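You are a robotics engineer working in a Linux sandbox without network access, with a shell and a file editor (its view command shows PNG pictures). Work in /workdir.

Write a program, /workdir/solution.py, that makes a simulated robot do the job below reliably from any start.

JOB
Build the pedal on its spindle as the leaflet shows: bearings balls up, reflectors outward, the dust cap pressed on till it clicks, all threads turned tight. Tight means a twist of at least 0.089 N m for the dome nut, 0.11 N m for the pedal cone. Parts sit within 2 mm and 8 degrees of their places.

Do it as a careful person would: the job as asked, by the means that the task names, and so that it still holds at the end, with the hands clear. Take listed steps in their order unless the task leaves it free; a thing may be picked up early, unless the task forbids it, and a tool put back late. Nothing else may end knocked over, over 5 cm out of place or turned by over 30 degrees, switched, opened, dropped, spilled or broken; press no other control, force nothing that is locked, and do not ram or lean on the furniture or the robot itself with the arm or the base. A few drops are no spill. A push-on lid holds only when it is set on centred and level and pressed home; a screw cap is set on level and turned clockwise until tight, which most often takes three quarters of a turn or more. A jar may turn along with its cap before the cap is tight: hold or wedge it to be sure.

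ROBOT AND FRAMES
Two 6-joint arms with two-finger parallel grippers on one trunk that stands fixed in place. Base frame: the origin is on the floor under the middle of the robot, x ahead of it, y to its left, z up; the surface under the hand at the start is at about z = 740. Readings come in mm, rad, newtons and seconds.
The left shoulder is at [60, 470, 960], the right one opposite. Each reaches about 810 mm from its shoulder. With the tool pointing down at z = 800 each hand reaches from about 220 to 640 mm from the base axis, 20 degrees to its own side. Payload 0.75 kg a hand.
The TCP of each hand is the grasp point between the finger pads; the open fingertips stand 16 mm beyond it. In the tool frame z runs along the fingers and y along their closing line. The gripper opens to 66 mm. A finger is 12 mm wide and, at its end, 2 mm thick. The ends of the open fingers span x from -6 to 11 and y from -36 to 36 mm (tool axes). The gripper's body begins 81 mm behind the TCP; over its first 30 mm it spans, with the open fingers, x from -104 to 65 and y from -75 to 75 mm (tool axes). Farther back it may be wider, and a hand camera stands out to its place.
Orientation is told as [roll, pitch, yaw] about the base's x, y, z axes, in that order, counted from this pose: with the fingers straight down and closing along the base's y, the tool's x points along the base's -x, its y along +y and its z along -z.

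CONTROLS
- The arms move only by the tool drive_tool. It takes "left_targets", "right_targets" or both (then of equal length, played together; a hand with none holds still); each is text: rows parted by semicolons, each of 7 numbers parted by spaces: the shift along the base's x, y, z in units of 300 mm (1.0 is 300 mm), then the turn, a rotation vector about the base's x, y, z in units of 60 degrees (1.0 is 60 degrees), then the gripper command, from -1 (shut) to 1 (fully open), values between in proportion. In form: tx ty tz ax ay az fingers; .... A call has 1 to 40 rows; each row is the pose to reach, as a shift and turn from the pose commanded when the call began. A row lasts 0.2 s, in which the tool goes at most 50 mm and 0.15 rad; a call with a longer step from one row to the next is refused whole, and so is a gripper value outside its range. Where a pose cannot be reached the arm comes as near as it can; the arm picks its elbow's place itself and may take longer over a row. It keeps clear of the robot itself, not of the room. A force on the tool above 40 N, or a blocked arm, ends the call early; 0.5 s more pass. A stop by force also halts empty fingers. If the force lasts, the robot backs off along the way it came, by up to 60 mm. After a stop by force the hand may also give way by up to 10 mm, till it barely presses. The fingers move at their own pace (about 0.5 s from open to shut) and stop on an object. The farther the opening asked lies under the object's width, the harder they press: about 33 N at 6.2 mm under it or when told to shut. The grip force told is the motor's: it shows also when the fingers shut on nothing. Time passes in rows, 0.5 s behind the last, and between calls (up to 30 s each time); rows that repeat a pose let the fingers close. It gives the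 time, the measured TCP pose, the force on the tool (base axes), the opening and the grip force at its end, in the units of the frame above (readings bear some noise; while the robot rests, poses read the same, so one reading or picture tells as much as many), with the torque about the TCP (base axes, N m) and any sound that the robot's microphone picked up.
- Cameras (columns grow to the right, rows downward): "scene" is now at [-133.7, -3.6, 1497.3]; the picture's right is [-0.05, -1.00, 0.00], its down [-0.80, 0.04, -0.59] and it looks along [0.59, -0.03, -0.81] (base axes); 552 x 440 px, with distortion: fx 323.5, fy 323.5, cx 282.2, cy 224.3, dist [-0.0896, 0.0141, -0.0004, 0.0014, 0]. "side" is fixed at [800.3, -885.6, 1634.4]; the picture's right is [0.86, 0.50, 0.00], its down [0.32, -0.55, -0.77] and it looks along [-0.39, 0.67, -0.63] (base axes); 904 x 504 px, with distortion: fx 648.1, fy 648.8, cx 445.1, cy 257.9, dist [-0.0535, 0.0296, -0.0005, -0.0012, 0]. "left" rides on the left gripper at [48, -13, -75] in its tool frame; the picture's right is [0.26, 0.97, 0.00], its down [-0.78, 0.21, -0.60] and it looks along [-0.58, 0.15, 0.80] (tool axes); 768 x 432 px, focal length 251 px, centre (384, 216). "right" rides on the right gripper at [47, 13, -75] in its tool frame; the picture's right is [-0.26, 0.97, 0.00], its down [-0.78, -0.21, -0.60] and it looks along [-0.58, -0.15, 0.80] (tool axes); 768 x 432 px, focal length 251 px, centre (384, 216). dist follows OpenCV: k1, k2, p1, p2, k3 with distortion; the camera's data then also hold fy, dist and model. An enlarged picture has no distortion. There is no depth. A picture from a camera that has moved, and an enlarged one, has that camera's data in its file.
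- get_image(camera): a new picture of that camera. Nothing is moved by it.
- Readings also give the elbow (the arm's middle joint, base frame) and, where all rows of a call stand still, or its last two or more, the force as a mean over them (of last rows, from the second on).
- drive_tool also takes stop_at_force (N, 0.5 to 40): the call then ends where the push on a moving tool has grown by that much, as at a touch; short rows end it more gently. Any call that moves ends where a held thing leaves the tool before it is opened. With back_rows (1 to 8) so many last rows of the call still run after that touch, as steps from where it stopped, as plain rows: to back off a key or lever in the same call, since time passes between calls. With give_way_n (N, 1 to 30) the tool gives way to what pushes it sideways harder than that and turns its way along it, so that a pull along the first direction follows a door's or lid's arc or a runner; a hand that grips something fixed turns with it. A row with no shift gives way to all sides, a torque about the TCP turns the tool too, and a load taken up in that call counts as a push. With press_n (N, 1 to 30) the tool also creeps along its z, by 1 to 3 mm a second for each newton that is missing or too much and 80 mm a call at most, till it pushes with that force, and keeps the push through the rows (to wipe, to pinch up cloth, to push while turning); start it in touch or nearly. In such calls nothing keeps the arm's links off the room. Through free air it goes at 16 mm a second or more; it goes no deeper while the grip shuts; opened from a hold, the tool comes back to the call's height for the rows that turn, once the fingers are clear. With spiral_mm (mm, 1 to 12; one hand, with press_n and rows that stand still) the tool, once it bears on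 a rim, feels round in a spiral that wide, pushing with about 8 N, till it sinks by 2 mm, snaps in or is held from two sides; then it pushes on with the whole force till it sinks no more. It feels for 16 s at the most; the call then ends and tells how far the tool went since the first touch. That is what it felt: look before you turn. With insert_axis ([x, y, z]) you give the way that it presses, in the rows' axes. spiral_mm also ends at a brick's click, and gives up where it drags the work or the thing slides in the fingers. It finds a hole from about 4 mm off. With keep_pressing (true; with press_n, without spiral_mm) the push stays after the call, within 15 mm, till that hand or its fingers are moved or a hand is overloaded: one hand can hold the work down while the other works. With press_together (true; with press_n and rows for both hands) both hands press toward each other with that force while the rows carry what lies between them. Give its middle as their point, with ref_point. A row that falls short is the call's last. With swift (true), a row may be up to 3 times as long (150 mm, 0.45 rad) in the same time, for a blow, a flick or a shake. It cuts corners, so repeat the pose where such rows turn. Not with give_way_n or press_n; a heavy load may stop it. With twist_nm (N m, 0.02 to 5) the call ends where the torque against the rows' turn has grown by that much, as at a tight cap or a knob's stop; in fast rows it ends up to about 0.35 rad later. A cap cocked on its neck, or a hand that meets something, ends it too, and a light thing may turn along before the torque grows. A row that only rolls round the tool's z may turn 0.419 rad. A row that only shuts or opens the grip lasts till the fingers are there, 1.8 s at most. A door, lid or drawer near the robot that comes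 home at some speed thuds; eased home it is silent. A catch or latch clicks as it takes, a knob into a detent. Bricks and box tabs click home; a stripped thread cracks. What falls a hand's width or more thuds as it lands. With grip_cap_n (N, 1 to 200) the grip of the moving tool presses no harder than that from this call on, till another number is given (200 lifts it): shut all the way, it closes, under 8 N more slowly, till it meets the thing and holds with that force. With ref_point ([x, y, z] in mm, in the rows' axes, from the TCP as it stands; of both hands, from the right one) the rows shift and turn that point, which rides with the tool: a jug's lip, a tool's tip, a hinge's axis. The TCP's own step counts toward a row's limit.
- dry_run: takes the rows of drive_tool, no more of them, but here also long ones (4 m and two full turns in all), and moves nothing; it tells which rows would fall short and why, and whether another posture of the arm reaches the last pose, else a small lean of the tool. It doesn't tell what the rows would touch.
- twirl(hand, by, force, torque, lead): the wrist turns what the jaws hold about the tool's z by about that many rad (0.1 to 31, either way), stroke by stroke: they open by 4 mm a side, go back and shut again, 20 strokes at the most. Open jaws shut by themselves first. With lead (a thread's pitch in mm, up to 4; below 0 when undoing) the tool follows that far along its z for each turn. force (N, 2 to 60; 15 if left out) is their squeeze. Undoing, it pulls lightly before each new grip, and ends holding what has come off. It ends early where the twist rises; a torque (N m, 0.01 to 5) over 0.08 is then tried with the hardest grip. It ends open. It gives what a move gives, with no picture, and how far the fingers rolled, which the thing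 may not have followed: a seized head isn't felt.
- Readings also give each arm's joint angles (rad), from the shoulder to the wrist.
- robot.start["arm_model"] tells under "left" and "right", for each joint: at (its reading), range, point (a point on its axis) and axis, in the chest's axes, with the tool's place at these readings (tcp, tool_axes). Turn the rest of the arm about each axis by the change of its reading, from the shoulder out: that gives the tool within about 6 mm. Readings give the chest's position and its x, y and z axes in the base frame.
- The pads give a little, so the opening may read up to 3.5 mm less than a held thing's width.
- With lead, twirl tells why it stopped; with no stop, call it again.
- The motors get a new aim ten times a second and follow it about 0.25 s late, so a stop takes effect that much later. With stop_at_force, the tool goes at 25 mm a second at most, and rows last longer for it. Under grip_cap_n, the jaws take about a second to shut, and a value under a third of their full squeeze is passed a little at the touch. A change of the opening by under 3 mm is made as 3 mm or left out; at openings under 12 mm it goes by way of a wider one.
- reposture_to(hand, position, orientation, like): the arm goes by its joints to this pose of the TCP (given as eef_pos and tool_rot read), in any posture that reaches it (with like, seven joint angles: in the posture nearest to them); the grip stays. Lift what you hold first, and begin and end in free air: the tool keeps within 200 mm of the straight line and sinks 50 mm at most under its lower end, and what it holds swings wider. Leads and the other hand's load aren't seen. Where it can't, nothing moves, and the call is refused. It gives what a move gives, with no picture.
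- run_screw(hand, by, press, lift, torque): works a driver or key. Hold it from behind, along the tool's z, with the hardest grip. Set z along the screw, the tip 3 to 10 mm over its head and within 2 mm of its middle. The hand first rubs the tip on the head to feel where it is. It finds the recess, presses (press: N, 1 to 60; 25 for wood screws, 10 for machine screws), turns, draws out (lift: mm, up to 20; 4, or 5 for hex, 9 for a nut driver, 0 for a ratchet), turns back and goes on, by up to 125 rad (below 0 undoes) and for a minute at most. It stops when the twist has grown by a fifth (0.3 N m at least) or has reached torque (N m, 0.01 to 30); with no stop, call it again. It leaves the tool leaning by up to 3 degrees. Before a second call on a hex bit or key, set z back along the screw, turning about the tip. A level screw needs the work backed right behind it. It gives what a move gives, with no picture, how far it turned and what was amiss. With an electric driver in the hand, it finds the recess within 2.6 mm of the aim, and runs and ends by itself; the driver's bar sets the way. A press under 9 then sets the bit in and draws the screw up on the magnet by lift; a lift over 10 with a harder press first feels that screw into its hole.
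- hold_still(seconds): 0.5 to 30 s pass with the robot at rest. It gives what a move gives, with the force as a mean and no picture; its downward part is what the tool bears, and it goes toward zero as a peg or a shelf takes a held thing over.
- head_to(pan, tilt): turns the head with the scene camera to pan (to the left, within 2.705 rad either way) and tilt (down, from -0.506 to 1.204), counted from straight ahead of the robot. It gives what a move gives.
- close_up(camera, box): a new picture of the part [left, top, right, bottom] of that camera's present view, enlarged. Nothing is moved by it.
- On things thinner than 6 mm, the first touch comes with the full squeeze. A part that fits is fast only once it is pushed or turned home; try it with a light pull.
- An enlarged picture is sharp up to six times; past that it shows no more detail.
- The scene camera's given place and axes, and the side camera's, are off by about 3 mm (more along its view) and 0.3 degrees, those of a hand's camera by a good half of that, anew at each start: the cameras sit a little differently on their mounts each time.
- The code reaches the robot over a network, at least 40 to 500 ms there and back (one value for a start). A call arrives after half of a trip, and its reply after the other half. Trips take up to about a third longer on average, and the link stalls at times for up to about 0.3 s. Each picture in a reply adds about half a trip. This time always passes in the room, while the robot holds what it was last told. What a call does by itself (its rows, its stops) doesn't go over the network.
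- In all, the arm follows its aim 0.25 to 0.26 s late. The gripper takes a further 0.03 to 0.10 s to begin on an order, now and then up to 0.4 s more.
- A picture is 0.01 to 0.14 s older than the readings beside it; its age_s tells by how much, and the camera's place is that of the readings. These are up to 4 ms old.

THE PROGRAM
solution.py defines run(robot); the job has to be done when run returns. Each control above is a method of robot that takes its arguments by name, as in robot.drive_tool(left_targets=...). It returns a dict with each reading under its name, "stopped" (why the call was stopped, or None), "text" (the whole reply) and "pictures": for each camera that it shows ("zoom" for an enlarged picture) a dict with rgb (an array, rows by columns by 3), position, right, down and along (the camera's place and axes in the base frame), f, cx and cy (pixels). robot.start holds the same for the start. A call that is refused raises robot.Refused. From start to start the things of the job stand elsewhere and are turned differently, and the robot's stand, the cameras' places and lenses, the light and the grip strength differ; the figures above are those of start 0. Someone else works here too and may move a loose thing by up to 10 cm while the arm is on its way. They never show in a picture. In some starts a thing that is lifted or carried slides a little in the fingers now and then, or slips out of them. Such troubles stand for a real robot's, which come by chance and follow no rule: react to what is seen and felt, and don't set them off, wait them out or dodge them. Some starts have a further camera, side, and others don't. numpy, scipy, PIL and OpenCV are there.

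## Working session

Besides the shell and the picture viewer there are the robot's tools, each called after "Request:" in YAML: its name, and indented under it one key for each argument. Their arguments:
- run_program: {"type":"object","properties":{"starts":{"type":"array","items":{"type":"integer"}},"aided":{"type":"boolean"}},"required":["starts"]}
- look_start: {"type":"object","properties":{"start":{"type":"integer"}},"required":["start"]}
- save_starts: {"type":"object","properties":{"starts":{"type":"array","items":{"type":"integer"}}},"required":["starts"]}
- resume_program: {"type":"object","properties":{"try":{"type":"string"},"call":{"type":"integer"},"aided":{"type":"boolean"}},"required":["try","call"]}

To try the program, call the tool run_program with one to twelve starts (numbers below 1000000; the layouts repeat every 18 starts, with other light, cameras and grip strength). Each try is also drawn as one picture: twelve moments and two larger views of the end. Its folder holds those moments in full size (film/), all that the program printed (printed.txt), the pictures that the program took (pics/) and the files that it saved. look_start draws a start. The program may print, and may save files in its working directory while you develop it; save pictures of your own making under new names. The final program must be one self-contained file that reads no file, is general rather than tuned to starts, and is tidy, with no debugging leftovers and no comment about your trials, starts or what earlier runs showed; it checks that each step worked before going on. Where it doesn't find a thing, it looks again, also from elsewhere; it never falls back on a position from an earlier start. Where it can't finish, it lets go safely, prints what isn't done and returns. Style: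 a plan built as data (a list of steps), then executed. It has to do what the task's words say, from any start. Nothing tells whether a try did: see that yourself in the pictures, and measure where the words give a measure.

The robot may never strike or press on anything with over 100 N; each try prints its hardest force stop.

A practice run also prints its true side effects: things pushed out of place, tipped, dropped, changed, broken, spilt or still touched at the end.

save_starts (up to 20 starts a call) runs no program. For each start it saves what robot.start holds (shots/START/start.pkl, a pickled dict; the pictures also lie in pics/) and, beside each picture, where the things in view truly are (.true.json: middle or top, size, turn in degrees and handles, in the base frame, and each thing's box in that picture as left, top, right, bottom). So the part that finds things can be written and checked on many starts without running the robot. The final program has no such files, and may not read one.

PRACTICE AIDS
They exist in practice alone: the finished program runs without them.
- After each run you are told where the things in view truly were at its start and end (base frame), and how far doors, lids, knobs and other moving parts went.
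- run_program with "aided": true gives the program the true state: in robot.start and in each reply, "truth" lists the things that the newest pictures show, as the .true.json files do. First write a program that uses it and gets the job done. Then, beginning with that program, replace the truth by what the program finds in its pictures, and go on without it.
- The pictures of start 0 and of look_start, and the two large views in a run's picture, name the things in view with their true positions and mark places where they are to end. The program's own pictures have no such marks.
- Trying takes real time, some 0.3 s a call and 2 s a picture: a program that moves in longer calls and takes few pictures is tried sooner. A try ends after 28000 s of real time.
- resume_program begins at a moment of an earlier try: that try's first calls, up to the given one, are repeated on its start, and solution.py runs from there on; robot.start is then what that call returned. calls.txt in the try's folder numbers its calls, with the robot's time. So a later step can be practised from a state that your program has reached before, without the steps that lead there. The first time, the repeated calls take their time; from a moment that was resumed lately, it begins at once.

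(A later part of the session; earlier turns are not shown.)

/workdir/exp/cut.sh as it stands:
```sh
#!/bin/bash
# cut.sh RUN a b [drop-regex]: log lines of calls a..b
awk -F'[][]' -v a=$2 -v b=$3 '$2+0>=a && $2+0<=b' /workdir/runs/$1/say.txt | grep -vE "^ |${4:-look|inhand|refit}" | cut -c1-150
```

Request:
run_program:
  starts: [54,56,60,62,63,64,66,67,68,69,70,71]
  aided: true

```text
start 54: the program ran to its end; ended at 1925 s after 1349 calls; force stops 0; side effects: none; picture: runs/041_start54/film.png
truly, at the start (base frame, mm): pedal spindle middle [371.0, -68.0, 805.0], turned -86.0 degrees; blue seal middle [313.0, -188.0, 758.0], turned -95.0 degrees; pedal bearing middle [308.0, -245.0, 760.0], turned -95.0 degrees; studded end plate middle [484.0, 87.0, 789.0], turned -7.0 degrees; pedal barrel middle [431.0, 136.0, 782.0], turned 151.0 degrees; rubber tread block middle [378.0, 132.0, 782.0], turned 58.0 degrees; amber reflector middle [418.0, -334.0, 779.0], turned -95.0 degrees; rubber tread block middle [484.0, 163.0, 782.0], turned -27.0 degrees; amber reflector middle [413.0, -382.0, 779.0], turned -95.0 degrees; outer end plate middle [379.0, 280.0, 762.0], turned -99.0 degrees; pedal washer middle [303.0, -305.0, 759.0], turned -95.0 degrees; pedal washer middle [298.0, -359.0, 759.0], turned -95.0 degrees; pedal bearing middle [362.0, -305.0, 760.0], turned -95.0 degrees; dome nut middle [369.0, -272.0, 756.0], turned -50.0 degrees; dome nut middle [376.0, -228.0, 756.0], turned -180.0 degrees; pedal cone middle [358.0, -175.0, 753.0], turned 104.0 degrees
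truly, at the end (base frame, mm): pedal spindle middle [296.0, -16.0, 805.0], turned -85.0 degrees; blue seal middle [296.0, -16.0, 775.0], turned -143.0 degrees; pedal bearing middle [296.0, -16.0, 780.0], turned -80.0 degrees; studded end plate middle [296.0, -16.0, 822.0], turned -86.0 degrees; pedal barrel middle [296.0, -16.0, 818.0], turned 121.0 degrees; rubber tread block middle [298.0, -49.0, 818.0], turned -87.0 degrees; amber reflector middle [298.0, -57.0, 821.0], turned -87.0 degrees; rubber tread block middle [293.0, 17.0, 818.0], turned 93.0 degrees; amber reflector middle [293.0, 24.0, 821.0], turned -87.0 degrees; outer end plate middle [295.0, -16.0, 855.0], turned -86.0 degrees; pedal washer middle [298.0, -48.0, 855.0], turned 6.0 degrees; pedal washer middle [293.0, 15.0, 855.0], turned -54.0 degrees; pedal bearing middle [295.0, -16.0, 857.0], turned -55.0 degrees; dome nut middle [298.0, -48.0, 863.0], turned 38.0 degrees; dome nut middle [293.0, 16.0, 863.0], turned -122.0 degrees; pedal cone middle [296.0, -16.0, 865.0], turned -123.0 degrees
The pedal is built.

start 56: the program ran to its end; ended at 2029 s after 1398 calls; force stops 0; side effects: none; picture: runs/041_start56/film.png
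truly, at the start (base frame, mm): pedal spindle middle [525.0, -39.0, 805.0], turned 69.0 degrees; blue seal middle [378.0, -158.0, 758.0], turned -101.0 degrees; pedal bearing middle [367.0, -214.0, 760.0], turned -101.0 degrees; studded end plate middle [614.0, 316.0, 791.0], turned 103.0 degrees; pedal barrel middle [532.0, 225.0, 782.0], turned -135.0 degrees; rubber tread block middle [571.0, 128.0, 782.0], turned 143.0 degrees; amber reflector middle [467.0, -315.0, 779.0], turned -101.0 degrees; rubber tread block middle [527.0, 165.0, 782.0], turned -44.0 degrees; amber reflector middle [458.0, -362.0, 779.0], turned -101.0 degrees; outer end plate middle [503.0, 286.0, 762.0], turned -106.0 degrees; pedal washer middle [356.0, -273.0, 759.0], turned -101.0 degrees; pedal washer middle [346.0, -327.0, 759.0], turned -101.0 degrees; pedal bearing middle [415.0, -279.0, 760.0], turned -101.0 degrees; dome nut middle [461.0, -233.0, 756.0], turned 105.0 degrees; dome nut middle [493.0, -278.0, 756.0], turned 17.0 degrees; pedal cone middle [301.0, -326.0, 750.0], turned 81.0 degrees
truly, at the end (base frame, mm): pedal spindle middle [323.0, -6.0, 805.0], turned 68.0 degrees; blue seal middle [322.0, -6.0, 775.0], turned -143.0 degrees; pedal bearing middle [323.0, -6.0, 780.0], turned -78.0 degrees; studded end plate middle [322.0, -7.0, 822.0], turned 68.0 degrees; pedal barrel middle [323.0, -6.0, 818.0], turned -160.0 degrees; rubber tread block middle [310.0, -37.0, 818.0], turned -111.0 degrees; amber reflector middle [338.0, 32.0, 821.0], turned -114.0 degrees; rubber tread block middle [335.0, 24.0, 818.0], turned 66.0 degrees; amber reflector middle [307.0, -45.0, 821.0], turned -112.0 degrees; outer end plate middle [323.0, -7.0, 855.0], turned -113.0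 degrees; pedal washer middle [335.0, 23.0, 855.0], turned -90.0 degrees; pedal washer middle [310.0, -36.0, 855.0], turned -48.0 degrees; pedal bearing middle [323.0, -7.0, 857.0], turned -81.0 degrees; dome nut middle [335.0, 23.0, 863.0], turned -104.0 degrees; dome nut middle [310.0, -36.0, 863.0], turned 131.0 degrees; pedal cone middle [323.0, -6.0, 865.0], turned -80.0 degrees
The pedal is built.

start 60: the program ran to its end; ended at 1767 s after 1261 calls; force stops 0; side effects: none; picture: runs/041_start60/film.png
truly, at the start (base frame, mm): pedal spindle middle [469.0, -23.0, 805.0], turned 22.0 degrees; blue seal middle [376.0, -185.0, 758.0], turned -89.0 degrees; pedal bearing middle [376.0, -242.0, 760.0], turned -89.0 degrees; studded end plate middle [485.0, 101.0, 789.0], turned -153.0 degrees; pedal barrel middle [466.0, 161.0, 782.0], turned 123.0 degrees; rubber tread block middle [375.0, 148.0, 782.0], turned 156.0 degrees; amber reflector middle [494.0, -321.0, 779.0], turned -89.0 degrees; rubber tread block middle [406.0, 105.0, 782.0], turned -94.0 degrees; amber reflector middle [495.0, -369.0, 779.0], turned -89.0 degrees; outer end plate middle [388.0, 269.0, 762.0], turned -89.0 degrees; pedal washer middle [377.0, -302.0, 759.0], turned -89.0 degrees; pedal washer middle [378.0, -357.0, 759.0], turned -89.0 degrees; pedal bearing middle [436.0, -297.0, 760.0], turned -89.0 degrees; dome nut middle [460.0, -211.0, 756.0], turned -135.0 degrees; dome nut middle [499.0, -191.0, 756.0], turned -31.0 degrees; pedal cone middle [338.0, -392.0, 750.0], turned 84.0 degrees
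truly, at the end (base frame, mm): pedal spindle middle [333.0, -7.0, 805.0], turned 20.0 degrees; blue seal middle [333.0, -7.0, 775.0], turned -40.0 degrees; pedal bearing middle [333.0, -7.0, 780.0], turned -80.0 degrees; studded end plate middle [332.0, -7.0, 822.0], turned -161.0 degrees; pedal barrel middle [333.0, -7.0, 818.0], turned 114.0 degrees; rubber tread block middle [363.0, 3.0, 818.0], turned 19.0 degrees; amber reflector middle [371.0, 5.0, 821.0], turned -161.0 degrees; rubber tread block middle [301.0, -18.0, 818.0], turned -161.0 degrees; amber reflector middle [293.0, -21.0, 821.0], turned -162.0 degrees; outer end plate middle [333.0, -7.0, 855.0], turned 19.0 degrees; pedal washer middle [362.0, 3.0, 855.0], turned -71.0 degrees; pedal washer middle [302.0, -18.0, 855.0], turned -90.0 degrees; pedal bearing middle [333.0, -7.0, 858.0], turned -38.0 degrees; dome nut middle [302.0, -18.0, 863.0], turned -45.0 degrees; dome nut middle [362.0, 3.0, 863.0], turned 43.0 degrees; pedal cone middle [333.0, -7.0, 865.0], turned -168.0 degrees
The pedal is built.

start 62: the program ran to its end; ended at 1582 s after 1249 calls; force stops 1, the hardest at 40 N; side effects: none; picture: runs/041_start62/film.png
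truly, at the start (base frame, mm): pedal spindle middle [393.0, 23.0, 805.0], turned -101.0 degrees; blue seal middle [335.0, -134.0, 758.0], turned -92.0 degrees; pedal bearing middle [333.0, -191.0, 760.0], turned -92.0 degrees; studded end plate middle [523.0, 278.0, 786.0], turned 175.0 degrees; pedal barrel middle [418.0, 232.0, 782.0], turned 46.0 degrees; rubber tread block middle [438.0, 171.0, 782.0], turned 5.0 degrees; amber reflector middle [448.0, -274.0, 779.0], turned -92.0 degrees; rubber tread block middle [393.0, 158.0, 782.0], turned 126.0 degrees; amber reflector middle [447.0, -322.0, 779.0], turned -92.0 degrees; outer end plate middle [356.0, 318.0, 762.0], turned -91.0 degrees; pedal washer middle [332.0, -251.0, 759.0], turned -92.0 degrees; pedal washer middle [330.0, -306.0, 759.0], turned -92.0 degrees; pedal bearing middle [391.0, -248.0, 760.0], turned -92.0 degrees; dome nut middle [395.0, -196.0, 756.0], turned -52.0 degrees; dome nut middle [437.0, -137.0, 756.0], turned -90.0 degrees; pedal cone middle [497.0, -366.0, 744.0], turned 104.0 degrees
truly, at the end (base frame, mm): pedal spindle middle [311.0, 5.0, 805.0], turned -108.0 degrees; blue seal middle [311.0, 5.0, 775.0], turned -109.0 degrees; pedal bearing middle [311.0, 5.0, 780.0], turned -86.0 degrees; studded end plate middle [311.0, 5.0, 822.0], turned 71.0 degrees; pedal barrel middle [311.0, 5.0, 818.0], turned 25.0 degrees; rubber tread block middle [322.0, 36.0, 818.0], turned 71.0 degrees; amber reflector middle [297.0, -34.0, 821.0], turned -109.0 degrees; rubber tread block middle [300.0, -26.0, 818.0], turned -111.0 degrees; amber reflector middle [324.0, 44.0, 821.0], turned -109.0 degrees; outer end plate middle [311.0, 5.0, 855.0], turned -109.0 degrees; pedal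 washer middle [301.0, -26.0, 855.0], turned -93.0 degrees; pedal washer middle [322.0, 35.0, 855.0], turned -49.0 degrees; pedal bearing middle [311.0, 5.0, 857.0], turned -79.0 degrees; dome nut middle [321.0, 35.0, 863.0], turned -34.0 degrees; dome nut middle [301.0, -26.0, 863.0], turned -7.0 degrees; pedal cone middle [311.0, 5.0, 865.0], turned -28.0 degrees
bring the jig within reach: the jig is not where it was
The pedal is built.

start 63: the program ran to its end; ended at 1364 s after 1163 calls; force stops 0; side effects: none; picture: runs/041_start63/film.png
truly, at the start (base frame, mm): pedal spindle middle [426.0, -55.0, 805.0], turned -82.0 degrees; blue seal middle [415.0, -218.0, 758.0], turned -87.0 degrees; pedal bearing middle [418.0, -275.0, 760.0], turned -87.0 degrees; studded end plate middle [609.0, 245.0, 791.0], turned 147.0 degrees; pedal barrel middle [531.0, 97.0, 782.0], turned 73.0 degrees; rubber tread block middle [465.0, 154.0, 782.0], turned 87.0 degrees; amber reflector middle [539.0, -348.0, 779.0], turned -87.0 degrees; rubber tread block middle [560.0, 151.0, 782.0], turned 74.0 degrees; amber reflector middle [542.0, -396.0, 779.0], turned -87.0 degrees; outer end plate middle [469.0, 243.0, 762.0], turned -93.0 degrees; pedal washer middle [422.0, -335.0, 759.0], turned -87.0 degrees; pedal washer middle [425.0, -390.0, 759.0], turned -87.0 degrees; pedal bearing middle [480.0, -326.0, 760.0], turned -87.0 degrees; dome nut middle [459.0, -233.0, 756.0], turned 115.0 degrees; dome nut middle [477.0, -265.0, 756.0], turned -87.0 degrees; pedal cone middle [422.0, -440.0, 750.0], turned -68.0 degrees
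truly, at the end (base frame, mm): pedal spindle middle [355.0, -36.0, 805.0], turned -78.0 degrees; blue seal middle [355.0, -36.0, 775.0], turned -107.0 degrees; pedal bearing middle [355.0, -36.0, 780.0], turned -49.0 degrees; studded end plate middle [355.0, -36.0, 822.0], turned 102.0 degrees; pedal barrel middle [356.0, -36.0, 818.0], turned 48.0 degrees; rubber tread block middle [362.0, -69.0, 818.0], turned -75.0 degrees; amber reflector middle [364.0, -77.0, 821.0], turned -75.0 degrees; rubber tread block middle [348.0, -4.0, 818.0], turned 102.0 degrees; amber reflector middle [346.0, 4.0, 821.0], turned -78.0 degrees; outer end plate middle [356.0, -36.0, 855.0], turned -79.0 degrees; pedal washer middle [362.0, -68.0, 855.0], turned -40.0 degrees; pedal washer middle [349.0, -5.0, 855.0], turned -54.0 degrees; pedal bearing middle [355.0, -36.0, 857.0], turned -49.0 degrees; dome nut middle [349.0, -5.0, 863.0], turned -108.0 degrees; dome nut middle [362.0, -67.0, 863.0], turned 53.0 degrees; pedal cone middle [355.0, -36.0, 865.0], turned 151.0 degrees
The pedal is built.

start 64: the program ran to its end; ended at 1905 s after 1666 calls; force stops 1, the hardest at 40 N; side effects: none; picture: runs/041_start64/film.png
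truly, at the start (base frame, mm): pedal spindle middle [436.0, 25.0, 805.0], turned -171.0 degrees; blue seal middle [356.0, -117.0, 758.0], turned -90.0 degrees; pedal bearing middle [356.0, -174.0, 760.0], turned -90.0 degrees; studded end plate middle [526.0, 374.0, 788.0], turned -23.0 degrees; pedal barrel middle [452.0, 294.0, 782.0], turned 147.0 degrees; rubber tread block middle [378.0, 271.0, 782.0], turned 97.0 degrees; amber reflector middle [473.0, -254.0, 779.0], turned -90.0 degrees; rubber tread block middle [429.0, 225.0, 782.0], turned 36.0 degrees; amber reflector middle [473.0, -302.0, 779.0], turned -90.0 degrees; outer end plate middle [368.0, 360.0, 762.0], turned -83.0 degrees; pedal washer middle [356.0, -234.0, 759.0], turned -90.0 degrees; pedal washer middle [356.0, -289.0, 759.0], turned -90.0 degrees; pedal bearing middle [415.0, -229.0, 760.0], turned -90.0 degrees; dome nut middle [462.0, -111.0, 756.0], turned -48.0 degrees; dome nut middle [415.0, -167.0, 756.0], turned -90.0 degrees; pedal cone middle [426.0, -297.0, 753.0], turned 16.0 degrees
truly, at the end (base frame, mm): pedal spindle middle [364.0, -21.0, 805.0], turned -51.0 degrees; blue seal middle [364.0, -21.0, 775.0], turned -48.0 degrees; pedal bearing middle [364.0, -21.0, 780.0], turned 30.0 degrees; studded end plate middle [364.0, -21.0, 822.0], turned -52.0 degrees; pedal barrel middle [364.0, -21.0, 818.0], turned -146.0 degrees; rubber tread block middle [384.0, -47.0, 818.0], turned -49.0 degrees; amber reflector middle [390.0, -53.0, 821.0], turned -49.0 degrees; rubber tread block middle [343.0, 5.0, 818.0], turned 127.0 degrees; amber reflector middle [338.0, 11.0, 821.0], turned -53.0 degrees; outer end plate middle [364.0, -21.0, 855.0], turned 128.0 degrees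; pedal washer middle [384.0, -46.0, 855.0], turned 29.0 degrees; pedal washer middle [344.0, 4.0, 855.0], turned 44.0 degrees; pedal bearing middle [364.0, -21.0, 858.0], turned -86.0 degrees; dome nut middle [384.0, -46.0, 863.0], turned 108.0 degrees; dome nut middle [344.0, 4.0, 863.0], turned 97.0 degrees; pedal cone middle [364.0, -21.0, 865.0], turned -154.0 degrees
fit the second reflector: stopped in row 7 (right hand): the held thing left the tool; the commanded pose is now the measured one
screw on the second dome nut: the jig is not where it was
The pedal is built.

start 66: the program ran to its end; ended at 1422 s after 840 calls; force stops 0; side effects: none; picture: runs/041_start66/film.png
truly, at the start (base frame, mm): pedal spindle middle [366.0, 28.0, 805.0], turned -125.0 degrees; blue seal middle [351.0, -124.0, 758.0], turned -81.0 degrees; pedal bearing middle [361.0, -181.0, 760.0], turned -81.0 degrees; studded end plate middle [446.0, 395.0, 780.0], turned 9.0 degrees; pedal barrel middle [348.0, 189.0, 782.0], turned -112.0 degrees; rubber tread block middle [305.0, 232.0, 782.0], turned -113.0 degrees; amber reflector middle [489.0, -241.0, 779.0], turned -81.0 degrees; rubber tread block middle [353.0, 268.0, 782.0], turned -137.0 degrees; amber reflector middle [497.0, -288.0, 779.0], turned -81.0 degrees; outer end plate middle [262.0, 332.0, 762.0], turned -62.0 degrees; pedal washer middle [370.0, -240.0, 759.0], turned -81.0 degrees; pedal washer middle [379.0, -294.0, 759.0], turned -81.0 degrees; pedal bearing middle [428.0, -225.0, 760.0], turned -81.0 degrees; dome nut middle [435.0, -117.0, 756.0], turned 47.0 degrees; dome nut middle [408.0, -184.0, 756.0], turned 96.0 degrees; pedal cone middle [340.0, -334.0, 744.0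], turned -59.0 degrees
truly, at the end (base frame, mm): pedal spindle middle [284.0, 16.0, 805.0], turned -111.0 degrees; blue seal middle [284.0, 15.0, 856.0], turned -106.0 degrees; pedal bearing middle [360.0, -181.0, 760.0], turned -81.0 degrees; studded end plate middle [446.0, 395.0, 780.0], turned 9.0 degrees; pedal barrel middle [348.0, 189.0, 782.0], turned -112.0 degrees; rubber tread block middle [305.0, 232.0, 782.0], turned -113.0 degrees; amber reflector middle [489.0, -241.0, 779.0], turned -81.0 degrees; rubber tread block middle [353.0, 268.0, 782.0], turned -137.0 degrees; amber reflector middle [497.0, -288.0, 779.0], turned -81.0 degrees; outer end plate middle [262.0, 332.0, 762.0], turned -62.0 degrees; pedal washer middle [370.0, -240.0, 759.0], turned -81.0 degrees; pedal washer middle [379.0, -295.0, 759.0], turned -81.0 degrees; pedal bearing middle [427.0, -226.0, 760.0], turned -81.0 degrees; dome nut middle [435.0, -117.0, 756.0], turned 47.0 degrees; dome nut middle [407.0, -184.0, 756.0], turned 97.0 degrees; pedal cone middle [340.0, -334.0, 744.0], turned -59.0 degrees
fit the seal: stopped in row 2 (right hand): the held thing left the tool; the commanded pose is now the measured one
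fit the seal: the seal was not found
fit the seal: the seal was not found
fit the seal: the seal was not found
fit the seal: the seal was not found
fit the seal: the seal was not found

start 67: the program ran to its end; ended at 2725 s after 1712 calls; force stops 0; side effects: none; picture: runs/041_start67/film.png
truly, at the start (base frame, mm): pedal spindle middle [454.0, 6.0, 805.0], turned -137.0 degrees; blue seal middle [372.0, -154.0, 758.0], turned -88.0 degrees; pedal bearing middle [374.0, -211.0, 760.0], turned -88.0 degrees; studded end plate middle [551.0, 288.0, 785.0], turned -144.0 degrees; pedal barrel middle [369.0, 160.0, 782.0], turned 86.0 degrees; rubber tread block middle [432.0, 166.0, 782.0], turned 6.0 degrees; amber reflector middle [493.0, -288.0, 779.0], turned -88.0 degrees; rubber tread block middle [491.0, 162.0, 782.0], turned -2.0 degrees; amber reflector middle [494.0, -336.0, 779.0], turned -88.0 degrees; outer end plate middle [377.0, 300.0, 762.0], turned -88.0 degrees; pedal washer middle [375.0, -271.0, 759.0], turned -88.0 degrees; pedal washer middle [377.0, -326.0, 759.0], turned -88.0 degrees; pedal bearing middle [434.0, -265.0, 760.0], turned -88.0 degrees; dome nut middle [498.0, -254.0, 756.0], turned 27.0 degrees; dome nut middle [453.0, -218.0, 756.0], turned 127.0 degrees; pedal cone middle [509.0, -392.0, 744.0], turned -31.0 degrees
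truly, at the end (base frame, mm): pedal spindle middle [325.0, -14.0, 805.0], turned -138.0 degrees; blue seal middle [325.0, -14.0, 775.0], turned -166.0 degrees; pedal bearing middle [325.0, -14.0, 780.0], turned -86.0 degrees; studded end plate middle [325.0, -14.0, 822.0], turned -138.0 degrees; pedal barrel middle [325.0, -14.0, 818.0], turned 76.0 degrees; rubber tread block middle [350.0, 8.0, 818.0], turned 41.0 degrees; amber reflector middle [295.0, -42.0, 821.0], turned -137.0 degrees; rubber tread block middle [301.0, -36.0, 818.0], turned -137.0 degrees; amber reflector middle [356.0, 13.0, 821.0], turned -139.0 degrees; outer end plate middle [325.0, -14.0, 855.0], turned -138.0 degrees; pedal washer middle [302.0, -36.0, 855.0], turned -44.0 degrees; pedal washer middle [349.0, 8.0, 855.0], turned -65.0 degrees; pedal bearing middle [325.0, -14.0, 857.0], turned -53.0 degrees; dome nut middle [349.0, 7.0, 863.0], turned 56.0 degrees; dome nut middle [301.0, -36.0, 863.0], turned -126.0 degrees; pedal cone middle [325.0, -14.0, 865.0], turned -64.0 degrees
screw on the second dome nut: the dome nut is not where it was
screw on the cone: the cone would not turn tight
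The pedal is built.

start 68: the program ran to its end; ended at 1879 s after 1539 calls; force stops 1, the hardest at 40 N; side effects: none; picture: runs/041_start68/film.png
truly, at the start (base frame, mm): pedal spindle middle [483.0, 64.0, 805.0], turned 59.0 degrees; blue seal middle [449.0, -99.0, 758.0], turned -76.0 degrees; pedal bearing middle [463.0, -154.0, 760.0], turned -76.0 degrees; studded end plate middle [511.0, 379.0, 789.0], turned 9.0 degrees; pedal barrel middle [462.0, 285.0, 782.0], turned -100.0 degrees; rubber tread block middle [416.0, 297.0, 782.0], turned -127.0 degrees; amber reflector middle [596.0, -203.0, 779.0], turned -76.0 degrees; rubber tread block middle [378.0, 235.0, 782.0], turned 35.0 degrees; amber reflector middle [607.0, -250.0, 779.0], turned -76.0 degrees; outer end plate middle [356.0, 346.0, 762.0], turned -76.0 degrees; pedal washer middle [477.0, -212.0, 759.0], turned -76.0 degrees; pedal washer middle [491.0, -265.0, 759.0], turned -76.0 degrees; pedal bearing middle [534.0, -193.0, 760.0], turned -76.0 degrees; dome nut middle [501.0, -116.0, 756.0], turned 40.0 degrees; dome nut middle [527.0, -149.0, 756.0], turned 25.0 degrees; pedal cone middle [530.0, -317.0, 744.0], turned 125.0 degrees
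truly, at the end (base frame, mm): pedal spindle middle [349.0, -27.0, 805.0], turned 56.0 degrees; blue seal middle [349.0, -27.0, 775.0], turned -123.0 degrees; pedal bearing middle [349.0, -27.0, 780.0], turned -63.0 degrees; studded end plate middle [349.0, -27.0, 823.0], turned 55.0 degrees; pedal barrel middle [349.0, -27.0, 818.0], turned -137.0 degrees; rubber tread block middle [368.0, 1.0, 818.0], turned 56.0 degrees; amber reflector middle [373.0, 7.0, 821.0], turned -124.0 degrees; rubber tread block middle [330.0, -54.0, 818.0], turned -123.0 degrees; amber reflector middle [326.0, -60.0, 821.0], turned 57.0 degrees; outer end plate middle [349.0, -27.0, 855.0], turned 54.0 degrees; pedal washer middle [368.0, 0.0, 855.0], turned -53.0 degrees; pedal washer middle [331.0, -51.0, 861.0], turned -34.0 degrees; pedal bearing middle [534.0, -193.0, 760.0], turned -76.0 degrees; dome nut middle [501.0, -115.0, 756.0], turned 40.0 degrees; dome nut middle [527.0, -149.0, 756.0], turned 25.0 degrees; pedal cone middle [530.0, -317.0, 744.0], turned 125.0 degrees
fit the second washer: the washer does not sit right in the fingers
fit the second washer: the washer was not found
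fit the second washer: the washer was not found
fit the second washer: the washer was not found
fit the second washer: the washer was not found
fit the second washer: the washer was not found

start 69: the program ran to its end; ended at 2026 s after 1190 calls; force stops 0; side effects: none; picture: runs/041_start69/film.png
truly, at the start (base frame, mm): pedal spindle middle [347.0, 144.0, 805.0], turned 162.0 degrees; blue seal middle [300.0, -7.0, 758.0], turned -83.0 degrees; pedal bearing middle [307.0, -64.0, 760.0], turned -83.0 degrees; studded end plate middle [455.0, 235.0, 749.0], turned -133.0 degrees; pedal barrel middle [314.0, 356.0, 782.0], turned 128.0 degrees; rubber tread block middle [372.0, 407.0, 782.0], turned -65.0 degrees; amber reflector middle [433.0, -129.0, 779.0], turned -83.0 degrees; rubber tread block middle [319.0, 403.0, 782.0], turned 53.0 degrees; amber reflector middle [439.0, -176.0, 779.0], turned -83.0 degrees; outer end plate middle [247.0, 451.0, 762.0], turned -85.0 degrees; pedal washer middle [314.0, -123.0, 759.0], turned -83.0 degrees; pedal washer middle [321.0, -178.0, 759.0], turned -83.0 degrees; pedal bearing middle [372.0, -111.0, 760.0], turned -83.0 degrees; dome nut middle [428.0, 5.0, 756.0], turned 124.0 degrees; dome nut middle [445.0, -80.0, 756.0], turned 59.0 degrees; pedal cone middle [359.0, 19.0, 753.0], turned -177.0 degrees
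truly, at the end (base frame, mm): pedal spindle middle [347.0, 144.0, 805.0], turned 162.0 degrees; blue seal middle [347.0, 144.0, 775.0], turned 19.0 degrees; pedal bearing middle [347.0, 144.0, 780.0], turned -84.0 degrees; studded end plate middle [346.0, 144.0, 823.0], turned 162.0 degrees; pedal barrel middle [347.0, 144.0, 818.0], turned 94.0 degrees; rubber tread block middle [315.0, 154.0, 818.0], turned 162.0 degrees; amber reflector middle [308.0, 157.0, 821.0], turned 162.0 degrees; rubber tread block middle [377.0, 133.0, 818.0], turned -19.0 degrees; amber reflector middle [389.0, 97.0, 769.0], turned -22.0 degrees; outer end plate middle [247.0, 451.0, 762.0], turned -85.0 degrees; pedal washer middle [314.0, -123.0, 759.0], turned -83.0 degrees; pedal washer middle [321.0, -178.0, 759.0], turned -83.0 degrees; pedal bearing middle [372.0, -111.0, 760.0], turned -83.0 degrees; dome nut middle [428.0, 5.0, 756.0], turned 124.0 degrees; dome nut middle [445.0, -80.0, 756.0], turned 59.0 degrees; pedal cone middle [359.0, 19.0, 753.0], turned -177.0 degrees
fit the studded plate: the studded plate is not where it was
fit the barrel: stopped in row 8 (left hand): the held thing left the tool; the commanded pose is now the measured one
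fit the second tread block: stopped in row 12 (left hand): the held thing left the tool; the commanded pose is now the measured one
fit the second reflector: the reflector is not in its seat
fit the second reflector: the reflector is not where it was
fit the second reflector: the reflector is not where it was
fit the second reflector: the reflector is not where it was
fit the second reflector: the reflector is not where it was
fit the second reflector: the reflector is not where it was
fit the second reflector: the reflector is not where it was
Not done: fit the second reflector; fit the outer plate; fit the first washer; fit the second washer; screw on the first dome nut; screw on the second dome nut; fit the outer bearing; screw on the cone; press on the dust cap

start 70: the program ran to its end; ended at 2029 s after 1473 calls; force stops 0; side effects: none; picture: runs/041_start70/film.png
truly, at the start (base frame, mm): pedal spindle middle [390.0, -68.0, 805.0], turned -143.0 degrees; blue seal middle [256.0, -224.0, 758.0], turned -92.0 degrees; pedal bearing middle [254.0, -281.0, 760.0], turned -92.0 degrees; studded end plate middle [435.0, 170.0, 789.0], turned 159.0 degrees; pedal barrel middle [350.0, 194.0, 782.0], turned -119.0 degrees; rubber tread block middle [322.0, 148.0, 782.0], turned -51.0 degrees; amber reflector middle [368.0, -366.0, 779.0], turned -92.0 degrees; rubber tread block middle [420.0, 112.0, 782.0], turned 42.0 degrees; amber reflector middle [366.0, -414.0, 779.0], turned -92.0 degrees; outer end plate middle [308.0, 254.0, 762.0], turned -95.0 degrees; pedal washer middle [252.0, -341.0, 759.0], turned -92.0 degrees; pedal washer middle [249.0, -396.0, 759.0], turned -92.0 degrees; pedal bearing middle [311.0, -339.0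, 760.0], turned -92.0 degrees; dome nut middle [324.0, -306.0, 756.0], turned 162.0 degrees; dome nut middle [301.0, -232.0, 756.0], turned -118.0 degrees; pedal cone middle [345.0, -444.0, 753.0], turned 34.0 degrees
truly, at the end (base frame, mm): pedal spindle middle [304.0, -30.0, 805.0], turned -141.0 degrees; blue seal middle [304.0, -30.0, 775.0], turned 165.0 degrees; pedal bearing middle [304.0, -30.0, 780.0], turned -77.0 degrees; studded end plate middle [303.0, -30.0, 822.0], turned -142.0 degrees; pedal barrel middle [303.0, -30.0, 818.0], turned -142.0 degrees; rubber tread block middle [277.0, -51.0, 818.0], turned -146.0 degrees; amber reflector middle [270.0, -55.0, 821.0], turned -146.0 degrees; rubber tread block middle [329.0, -10.0, 818.0], turned 38.0 degrees; amber reflector middle [335.0, -6.0, 821.0], turned -142.0 degrees; outer end plate middle [303.0, -30.0, 855.0], turned -143.0 degrees; pedal washer middle [278.0, -50.0, 855.0], turned -47.0 degrees; pedal washer middle [328.0, -11.0, 855.0], turned -168.0 degrees; pedal bearing middle [303.0, -30.0, 858.0], turned -51.0 degrees; dome nut middle [278.0, -50.0, 863.0], turned -152.0 degrees; dome nut middle [329.0, -11.0, 863.0], turned -84.0 degrees; pedal cone middle [304.0, -30.0, 865.0], turned -137.0 degrees
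fit the inner bearing: the bearing left the fingers
fit the inner bearing: the bearing is not in its seat
fit the inner bearing: stopped in row 9 (right hand): the held thing left the tool; the commanded pose is now the measured one
press on the dust cap: the dust cap left the fingers
The pedal is built.

start 71: the program ran to its end; ended at 2002 s after 1351 calls; force stops 0; side effects: none; picture: runs/041_start71/film.png
truly, at the start (base frame, mm): pedal spindle middle [411.0, 19.0, 805.0], turned -103.0 degrees; blue seal middle [468.0, -122.0, 758.0], turned -78.0 degrees; pedal bearing middle [479.0, -178.0, 760.0], turned -78.0 degrees; studded end plate middle [592.0, 142.0, 780.0], turned 81.0 degrees; pedal barrel middle [403.0, 226.0, 782.0], turned 11.0 degrees; rubber tread block middle [451.0, 260.0, 782.0], turned -109.0 degrees; amber reflector middle [610.0, -233.0, 779.0], turned -78.0 degrees; rubber tread block middle [467.0, 202.0, 782.0], turned 164.0 degrees; amber reflector middle [620.0, -280.0, 779.0], turned -78.0 degrees; outer end plate middle [393.0, 330.0, 762.0], turned -79.0 degrees; pedal washer middle [491.0, -237.0, 759.0], turned -78.0 degrees; pedal washer middle [502.0, -291.0, 759.0], turned -78.0 degrees; pedal bearing middle [548.0, -220.0, 760.0], turned -78.0 degrees; dome nut middle [600.0, -190.0, 756.0], turned 49.0 degrees; dome nut middle [521.0, -129.0, 756.0], turned 49.0 degrees; pedal cone middle [512.0, -334.0, 753.0], turned -125.0 degrees
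truly, at the end (base frame, mm): pedal spindle middle [359.0, -19.0, 805.0], turned -109.0 degrees; blue seal middle [359.0, -19.0, 775.0], turned -81.0 degrees; pedal bearing middle [359.0, -20.0, 780.0], turned -49.0 degrees; studded end plate middle [358.0, -20.0, 822.0], turned 71.0 degrees; pedal barrel middle [359.0, -19.0, 818.0], turned -8.0 degrees; rubber tread block middle [370.0, 12.0, 818.0], turned 72.0 degrees; amber reflector middle [345.0, -59.0, 821.0], turned 72.0 degrees; rubber tread block middle [347.0, -51.0, 818.0], turned -109.0 degrees; amber reflector middle [372.0, 20.0, 821.0], turned -108.0 degrees; outer end plate middle [359.0, -20.0, 855.0], turned -109.0 degrees; pedal washer middle [348.0, -50.0, 855.0], turned -60.0 degrees; pedal washer middle [369.0, 11.0, 855.0], turned -66.0 degrees; pedal bearing middle [359.0, -19.0, 857.0], turned -51.0 degrees; dome nut middle [348.0, -50.0, 863.0], turned -148.0 degrees; dome nut middle [369.0, 10.0, 863.0], turned 118.0 degrees; pedal cone middle [359.0, -19.0, 865.0], turned 37.0 degrees
bring the jig within reach: the jig is not where it was
The pedal is built.
```

```bash
cd /workdir; cat exp/st.py | head -30; grep -h "=====" runs/041_start54/say.txt | tr '\n' ';' | sed 's/=====//g'; echo; grep -n -m3 "TROUBLE" runs/041_start66/say.txt
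```

```text
"status of the runs with this number prefix: calls per step, troubles, final truth errors"
import sys,re,glob
Z={'seal':35,'bearing':(40,117),'studded plate':82.5,'barrel':78,'tread block':78,'reflector':81,'outer plate':115,'washer':115,'dome nut':123,'cone':125,'dust cap':124}
for d in sorted(sum([glob.glob(f'/workdir/runs/{a}*') for a in sys.argv[1:]],[]),key=lambda d:(d.split('/')[-1][:3],int(d.split('start')[-1]))):
    try: T=open(d+'/say.txt').read().split('\n')
    except OSError: continue
    n=[int(m[1]) for l in T if (m:=re.match(r'\[(\d+)\] =====',l))]; last=max([int(m[1]) for l in T if (m:=re.match(r'\[(\d+)\]',l))]); s=int(d.split('start')[-1])
    print(d.split('/')[-1],f'L{s%18}',last,' '.join(str(b-a) for a,b in zip(n,n[1:]+[last])),'BUILT' if any('pedal is built' in l for l in T) else '')
    seated=None
    for l in T+['=====']:
        if 'SEATED' in l: seated=l
        if '=====' in l and seated:
            m=re.search(r'from \S+ ([a-z ]+) .*TRUE \[\S+ \S+ (\S+)\] tilt (\d+)',seated)
            if m and (min(abs(float(m[2])-z) for z in (Z[m[1]] if isinstance(Z[m[1]],tuple) else [Z[m[1]]]))>1.1 or 3<int(m[3])<177): print('    BAD',seated[:150])
            seated=None
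        if ('PRINT' in l and 'is built' not in l) or 'Error' in l or ('heard' in l and 'snap' not in l) or 'left the tool;' in l or 'passed its limit' in l and '!' in l: print('   ',re.sub(r'PRINT |  ! drive_tool |; the commanded.*|\(the readings.*','',l)[:130])
[0]  0 find the parts real 1 cpu 1;[14]  1 bring the jig within reach real 91 cpu 19;[35]  2 fit the seal real 120 cpu 21;[90]  3 fit the inner bearing real 216 cpu 24;[176]  4 fit the studded plate real 346 cpu 29;[258]  5 fit the barrel real 445 cpu 34;[327]  6 fit the first tread block real 522 cpu 38;[379]  7 fit the second tread block real 599 cpu 41;[424]  8 fit the first reflector real 687 cpu 44;[464]  9 fit the second reflector real 756 cpu 47;[515]  10 fit the outer plate real 839 cpu 51;[616]  11 fit the first washer real 1029 cpu 59;[648]  12 fit the second washer real 1071 cpu 62;[687]  13 screw on the first dome nut real 1143 cpu 65;[841]  14 screw on the second dome nut real 2150 cpu 74;[1129]  15 fit the outer bearing real 3439 cpu 86;[1192]  16 screw on the cone real 3565 cpu 91;[1304]  17 press on the dust cap real 4041 cpu 98;
182:[226] TROUBLE stopped in row 2 (right hand): the held thing left the tool; the commanded pose is now the measured one
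294:[339] TROUBLE the seal was not found
405:[449] TROUBLE the seal was not found
```

```bash
cd /workdir && exp/cut.sh 041_start66 14 175 'bands|match [a-r]|match [t-z]' | cut -c1-190 | head -150
```

```text
[14] ===== 1 bring the jig within reach real 91 cpu 19
[14] PLAN jig: left w21.2 pitch30 pick lean30 az-125 put lean30 az-125 at [306 -1 740] final=False cost 1.5 cpu 0.2
[16]   travel [385 56 839] miss [-3 -1 -1 0 0 0] cpu 0.0
[17]   inhand mount 0.94 [-1.3 -0.8 0.8 0.0 0.0 0.0] at [45.6 -13.7 -74.8]
[18]  look jig 0.83 [0.2 4.5 -3.4 3.4 1.8 -0.1]
[19]   glide [-0.2 -1.8 0.5 -0.2 -0.4 -0.2] F [-0 1 5] 28.9
[20]  look jig 0.83 [-0.5 -0.1 -0.3 0.1 0.1 -0.1]
[21]   settle 1 [0.2 -0.5 -0.1 -0.3 0.0 -0.2]
[22]   glide [0.7 -0.9 -2.6 -0.2 -0.0 -0.1] F [-11 11 4] 28.9
[23]  look jig 0.81 [0.2 -0.2 0.3 -0.1 -0.1 -0.1]
[27]   settle 4 [0.4 -0.2 0.0 -0.1 0.3 -0.0]
[28]   fingers 12.2 -> 21.4 22.7N [0.5 -0.2 0.2 -0.1 -0.1 0.1]
[29]   ! drive_tool stopped in row 7 (left hand): the held thing left the tool; the commanded pose is now the measured one
[29]   glide [0.4 1.7 -4.5 0.3 1.0 0.5] F [0 0 -0] 12.9 push -4 z 31.1
[30]   fingers 29.2 -> 28.9 0.1N [-0.1 -0.1 0.3 -0.2 0.2 -0.1]
[31]   glide [0.4 -1.3 0.3 -0.2 -0.5 0.1] F [-1 1 -8] 28.9
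[32]   travel [300 480 1010] miss [2 -1 2 0 0 0] cpu 0.0
[38] TRACK [11 12 0] [0 0 0] [0 0 0] jig at [332 16] -125 [([332.0, 15.0], -125.0)] [0.49, 0.5, 0.5, 0.66, 0.64, 0.61]
[38] PLAN jig: left w21.2 pitch30 pick lean30 az-125 put lean30 az-125 at [312 -4 740] final=False cost 2.4 cpu 0.0
[40]   travel [352 43 839] miss [-1 1 3 0 -0 -0] cpu 0.0
[41]  look jig 0.85 [0.0 0.3 -0.0 -0.1 0.0 -0.0]
[42]   glide [-1.4 2.6 -1.9 0.2 0.4 0.2] F [-8 10 4] 28.9
[43]  look jig 0.85 [-0.3 -0.6 -0.0 -0.0 -0.1 0.1]
[44]   settle 1 [1.4 -1.1 1.0 -0.2 0.2 0.3]
[45]   glide [-2.3 1.6 -2.0 0.5 0.5 -0.1] F [-3 4 4] 28.9
[46]  look jig 0.84 [0.3 0.0 0.3 -0.0 0.0 0.0]
[55]   settle 9 [0.2 -0.7 0.4 -0.6 0.1 -0.2]
[56]   fingers 12.2 -> 21.4 21.7N [0.7 -0.8 1.5 -0.3 -0.2 -0.1]
[57]   ! drive_tool stopped in row 5 (left hand): the held thing left the tool; the commanded pose is now the measured one
[57]   glide [-0.0 1.1 -0.7 0.1 0.9 0.8] F [-2 4 1] 12.9 push -4 z 28.2
[58]   fingers 29.2 -> 28.9 0.2N [0.2 0.1 0.4 -0.2 0.2 -0.0]
[59]   glide [0.4 1.7 1.9 -0.1 -0.2 -0.4] F [1 -3 -6] 28.9
[60]   travel [300 480 1010] miss [2 -1 2 0 0 0] cpu 0.0
[66] TRACK [10 13 0] [0 0 0] [0 0 0] jig at [323 8] -126 [([323.0, 7.0], -125.0)] [0.15, 0.17, 0.21, 0.67, 0.62, 0.62]
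[66] PLAN jig: left w21.2 pitch30 pick lean30 az-126 put lean30 az-126 at [303 -2 740] final=False cost 1.5 cpu 0.0
[68]   travel [343 35 839] miss [1 0 -0 -0 -0 -0] cpu 0.0
[69]  look jig 0.82 [-0.3 0.7 -0.2 -0.1 0.1 -0.1]
[70]   glide [-0.3 -1.0 -0.2 0.1 0.2 0.0] F [-9 11 3] 28.9
[71]  look jig 0.86 [0.3 -0.6 0.1 0.1 -0.0 -0.0]
[72]   settle 1 [0.8 -1.9 2.0 -0.3 -0.6 -0.1]
[73]   glide [-0.2 1.3 -1.4 0.2 -0.1 0.2] F [-8 9 4] 28.9
[74]  look jig 0.81 [-0.2 0.1 -0.3 0.0 -0.1 -0.0]
[79]   settle 5 [-0.5 -0.7 0.3 -0.4 0.1 -0.1]
[80]   fingers 12.2 -> 21.4 22.6N [-0.1 -0.0 -0.1 -0.0 0.0 -0.0]
[81]   glide [-1.4 -1.9 0.5 -0.3 0.8 0.6] F [20 -5 -6] 21.4 push -4 z 25.5
[82]   fingers 29.2 -> 29.6 0.0N [-3.4 0.0 -0.4 0.1 0.3 -0.3]
[83]   glide [-0.5 -1.1 -1.2 -0.3 0.3 0.1] F [-0 0 -8] 29.6
[84]   travel [300 480 1010] miss [1 2 0 0 0 0] cpu 0.0
[88] TRACK [-3 2 -1] [0 0 0] [0 0 0] jig at [298 2] -127 [([298.0, 1.0], -127.0)] [0.69, 0.62, 0.61]
[89] ===== 2 fit the seal real 196 cpu 25
[89] PLAN seal: right w24.0 pitch30 pick lean30 az114 put lean30 az68 at [298 2 774] final=True cost 4.4 cpu 0.6
[91]   travel [365 -154 829] miss [-2 1 0 -0 0 -0] cpu 0.0
[92]   inhand mount 0.91 [-2.6 -0.6 2.7 -0.0 -0.0 0.1] at [44.5 11.4 -72.1]
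[94]  look mat 0.86 [-4.2 -1.2 -1.3 -0.8 -0.3 3.3]
[94]   refit seal 0.84 [-1.0 -0.1 0.1 0.1 -0.0 0.0]
[95]   glide [2.5 2.0 -0.1 0.2 -0.1 -0.2] F [-3 -4 4] 32.0
[97]  look mat 0.86 [0.7 0.4 0.1 0.0 -0.1 -0.0]
[97]   refit seal 0.75 [-0.2 -0.3 0.1 0.0 0.0 0.0]
[98]   settle 1 [-1.3 -0.4 -1.4 -0.1 1.0 0.0]
[99]   glide [1.9 0.8 -0.5 -0.0 0.0 0.0] F [-8 -7 4] 32.0
[101]  look mat 0.89 [-0.3 -0.4 -0.5 -0.1 0.1 0.2]
[101]   refit seal 0.72 [0.0 0.1 -0.0 0.0 -0.0 0.0]
[103]   settle 2 [0.0 0.8 0.6 0.2 -0.2 0.2]
[104]   fingers 15.0 -> 23.0 23.3N [0.4 0.2 0.1 0.1 -0.2 -0.1]
[105]   glide [-0.6 0.3 -0.5 0.1 0.1 0.4] F [-1 -1 -7] 23.0
[106]   inhand seal 0.70 [-0.8 0.0 -0.4 -3.3 0.9 0.2] at [5.2 0.0 13.3]
[107]   travel [297 0 905] miss [0 1 1 -0 -0 -0] cpu 0.0
[109]  look jig 0.82 [3.0 -0.9 -0.6 -0.3 -0.1 0.1]
[109]   inhand seal 0.72 [-0.0 0.1 -0.1 -0.7 -0.5 0.1] at [5.2 0.1 13.1]
[109]   >> off seat [2.8 -2.2 115.3 0.5 0.3 0.6] gates [94.7, 79.7] TRUE [4 -2 151] tilt 1 yaw -1
[110]   glide [0.3 -0.8 0.9 0.1 -0.1 0.2] F [1 2 5] 23.0
[112]   settle 2 [0.1 0.0 0.7 0.4 0.3 0.2]
[114]  look jig 0.87 [-0.1 -0.0 -0.0 0.0 -0.1 -0.0]
[114]   inhand seal 0.73 [0.1 0.0 -0.1 -0.1 0.3 0.0] at [5.3 0.1 13.1]
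[114]   >> off seat [0.1 0.3 97.0 -0.4 -0.3 -0.2] gates [94.7, 79.7] TRUE [1 1 133] tilt 1 yaw -2
[114]   settle 0 [0.2 0.1 0.7 0.7 0.1 0.2]
[117]  look jig 0.83 [-0.1 0.1 0.0 -0.0 -0.0 -0.0]
[117]   inhand seal 0.73 [0.0 0.0 -0.0 -0.1 0.2 0.0] at [5.3 0.1 13.1]
[117]   >> off seat [-0.2 -0.1 91.8 -0.8 0.1 -0.4] gates [94.7, 79.7] TRUE [1 1 127] tilt 1 yaw -2
[118]   glide [0.0 -0.4 -1.6 -0.3 -0.4 0.1] F [0 2 8] 23.0
[119]   settle 1 [0.1 -0.0 -0.8 -0.0 -0.3 -0.3]
[121]  look jig 0.79 [-0.1 0.2 -0.4 -0.0 -0.0 0.2]
[121]   inhand seal 0.75 [-0.1 -0.0 -0.2 0.3 -0.8 -0.0] at [5.2 0.1 12.9]
[121]   >> off seat [0.0 0.6 83.3 0.9 -0.4 0.4] gates [94.7, 79.7] TRUE [1 1 119] tilt 1 yaw -1
[121]   settle 0 [0.2 -0.1 -0.6 -0.6 0.3 -0.4]
[125]  look jig 0.80 [-0.1 -0.3 -0.6 -0.1 0.0 -0.0]
[125]   inhand seal 0.74 [0.0 0.0 -0.0 -0.0 0.9 -0.0] at [5.2 0.1 12.8]
[125]   >> off seat [-0.3 -0.0 78.7 -0.3 0.2 0.5] gates [94.7, 79.7] TRUE [1 1 114] tilt 1 yaw -1
[126]   glide [0.4 0.1 1.0 0.2 -0.2 0.1] F [-2 -2 -11] 23.0
[127]   settle 1 [0.3 -0.0 0.3 -0.2 -0.2 -0.5]
[129]  look jig 0.79 [-0.1 0.2 -0.0 0.1 0.0 0.1]
[129]   inhand seal 0.72 [0.0 -0.0 0.0 0.1 1.3 -0.0] at [5.2 0.1 12.9]
[129]   >> off seat [0.1 0.7 82.3 -0.6 0.5 0.5] gates [94.7, 79.7] TRUE [1 1 118] tilt 1 yaw -1
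[136]   settle 7 [0.4 0.7 0.7 -0.3 0.2 -0.3]
[138]  look jig 0.80 [-0.2 -0.2 -0.2 -0.1 0.0 0.0]
[138]   inhand seal 0.74 [0.0 0.0 -0.1 -0.0 0.2 0.0] at [5.3 0.1 12.8]
[138]   >> off seat [-0.2 -0.4 81.8 0.5 -0.3 0.3] gates [94.7, 79.7] TRUE [1 0 117] tilt 0 yaw -1
[139]   settle 1 [0.3 -0.1 0.1 -0.5 0.2 -0.3]
[141]  look jig 0.80 [-0.1 0.2 0.1 0.1 0.0 0.0]
[141]   inhand seal 0.73 [0.1 0.0 -0.0 -0.0 0.2 0.0] at [5.3 0.1 12.8]
[141]   >> off seat [0.0 0.9 82.8 0.9 -0.3 0.3] gates [94.7, 79.7] TRUE [1 2 118] tilt 1 yaw -1
[141]   settle 0 [0.4 -0.3 -0.1 -0.6 0.2 -0.3]
[145]  look jig 0.81 [0.3 -0.2 0.2 -0.1 -0.1 -0.0]
[145]   inhand seal 0.70 [0.0 -0.0 -0.0 0.1 1.6 -0.0] at [5.3 0.1 12.9]
[145]   >> off seat [-0.0 0.5 79.1 -1.1 -0.1 -0.1] gates [94.7, 79.7] TRUE [1 1 115] tilt 2 yaw -1
[146]   glide [-0.5 -0.1 2.0 0.3 -0.1 0.1] F [-2 -3 -11] 23.0
[147]   settle 1 [0.0 -0.2 -0.5 0.2 0.2 0.1]
[149]  look jig 0.81 [-0.2 0.2 -0.4 0.1 0.0 0.0]
[149]   inhand seal 0.70 [0.0 0.0 -0.1 -0.0 0.4 -0.0] at [5.3 0.1 12.8]
[149]   >> off seat [0.5 0.8 82.8 0.2 -0.4 -0.1] gates [94.7, 79.7] TRUE [1 1 118] tilt 0 yaw -1
[154]   settle 5 [0.5 -0.3 0.2 0.1 0.1 -0.1]
[156]  look jig 0.81 [-0.0 -0.0 0.1 -0.0 0.0 0.1]
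[156]   inhand seal 0.71 [0.1 0.0 -0.0 -0.1 0.3 0.0] at [5.3 0.1 12.8]
[156]   >> off seat [0.1 0.5 82.6 -0.0 0.0 0.2] gates [94.7, 79.7] TRUE [1 1 118] tilt 0 yaw -1
[161]   settle 5 [0.6 -0.2 0.2 0.3 -0.3 -0.2]
[163]  look jig 0.81 [0.1 -0.0 0.0 -0.0 -0.0 -0.0]
[163]   inhand seal 0.69 [0.0 -0.0 -0.0 0.0 0.1 -0.0] at [5.3 0.1 12.8]
[163]   >> off seat [0.1 0.5 82.6 -0.1 0.1 0.2] gates [94.7, 79.7] TRUE [1 1 118] tilt 0 yaw -1
[164]   settle 1 [0.6 -0.1 0.1 0.4 -0.2 -0.2]
[166]  look jig 0.80 [-0.0 -0.0 0.0 -0.0 -0.0 -0.0]
[166]   inhand seal 0.70 [-0.0 -0.0 0.0 0.0 0.0 -0.0] at [5.3 0.1 12.8]
[166]   >> off seat [0.1 0.5 82.6 -0.2 0.0 0.2] gates [94.7, 79.7] TRUE [1 1 118] tilt 0 yaw -1
[170]  look jig 0.82 [-0.0 -0.0 0.1 -0.0 -0.0 -0.0]
[170]   inhand seal 0.59 [-0.0 -0.1 0.0 0.5 6.6 -0.1] at [5.3 0.0 12.8]
[170]   >> off seat [-0.0 0.6 78.2 -6.7 2.2 -0.2] gates [94.7, 79.7] TRUE [1 1 114] tilt 9 yaw -1
[171]   glide [-0.3 0.0 3.1 0.4 -0.0 0.1] F [-1 -2 -10] 23.0
[175]   settle 4 [0.4 0.4 1.4 -0.0 0.4 0.2]
```

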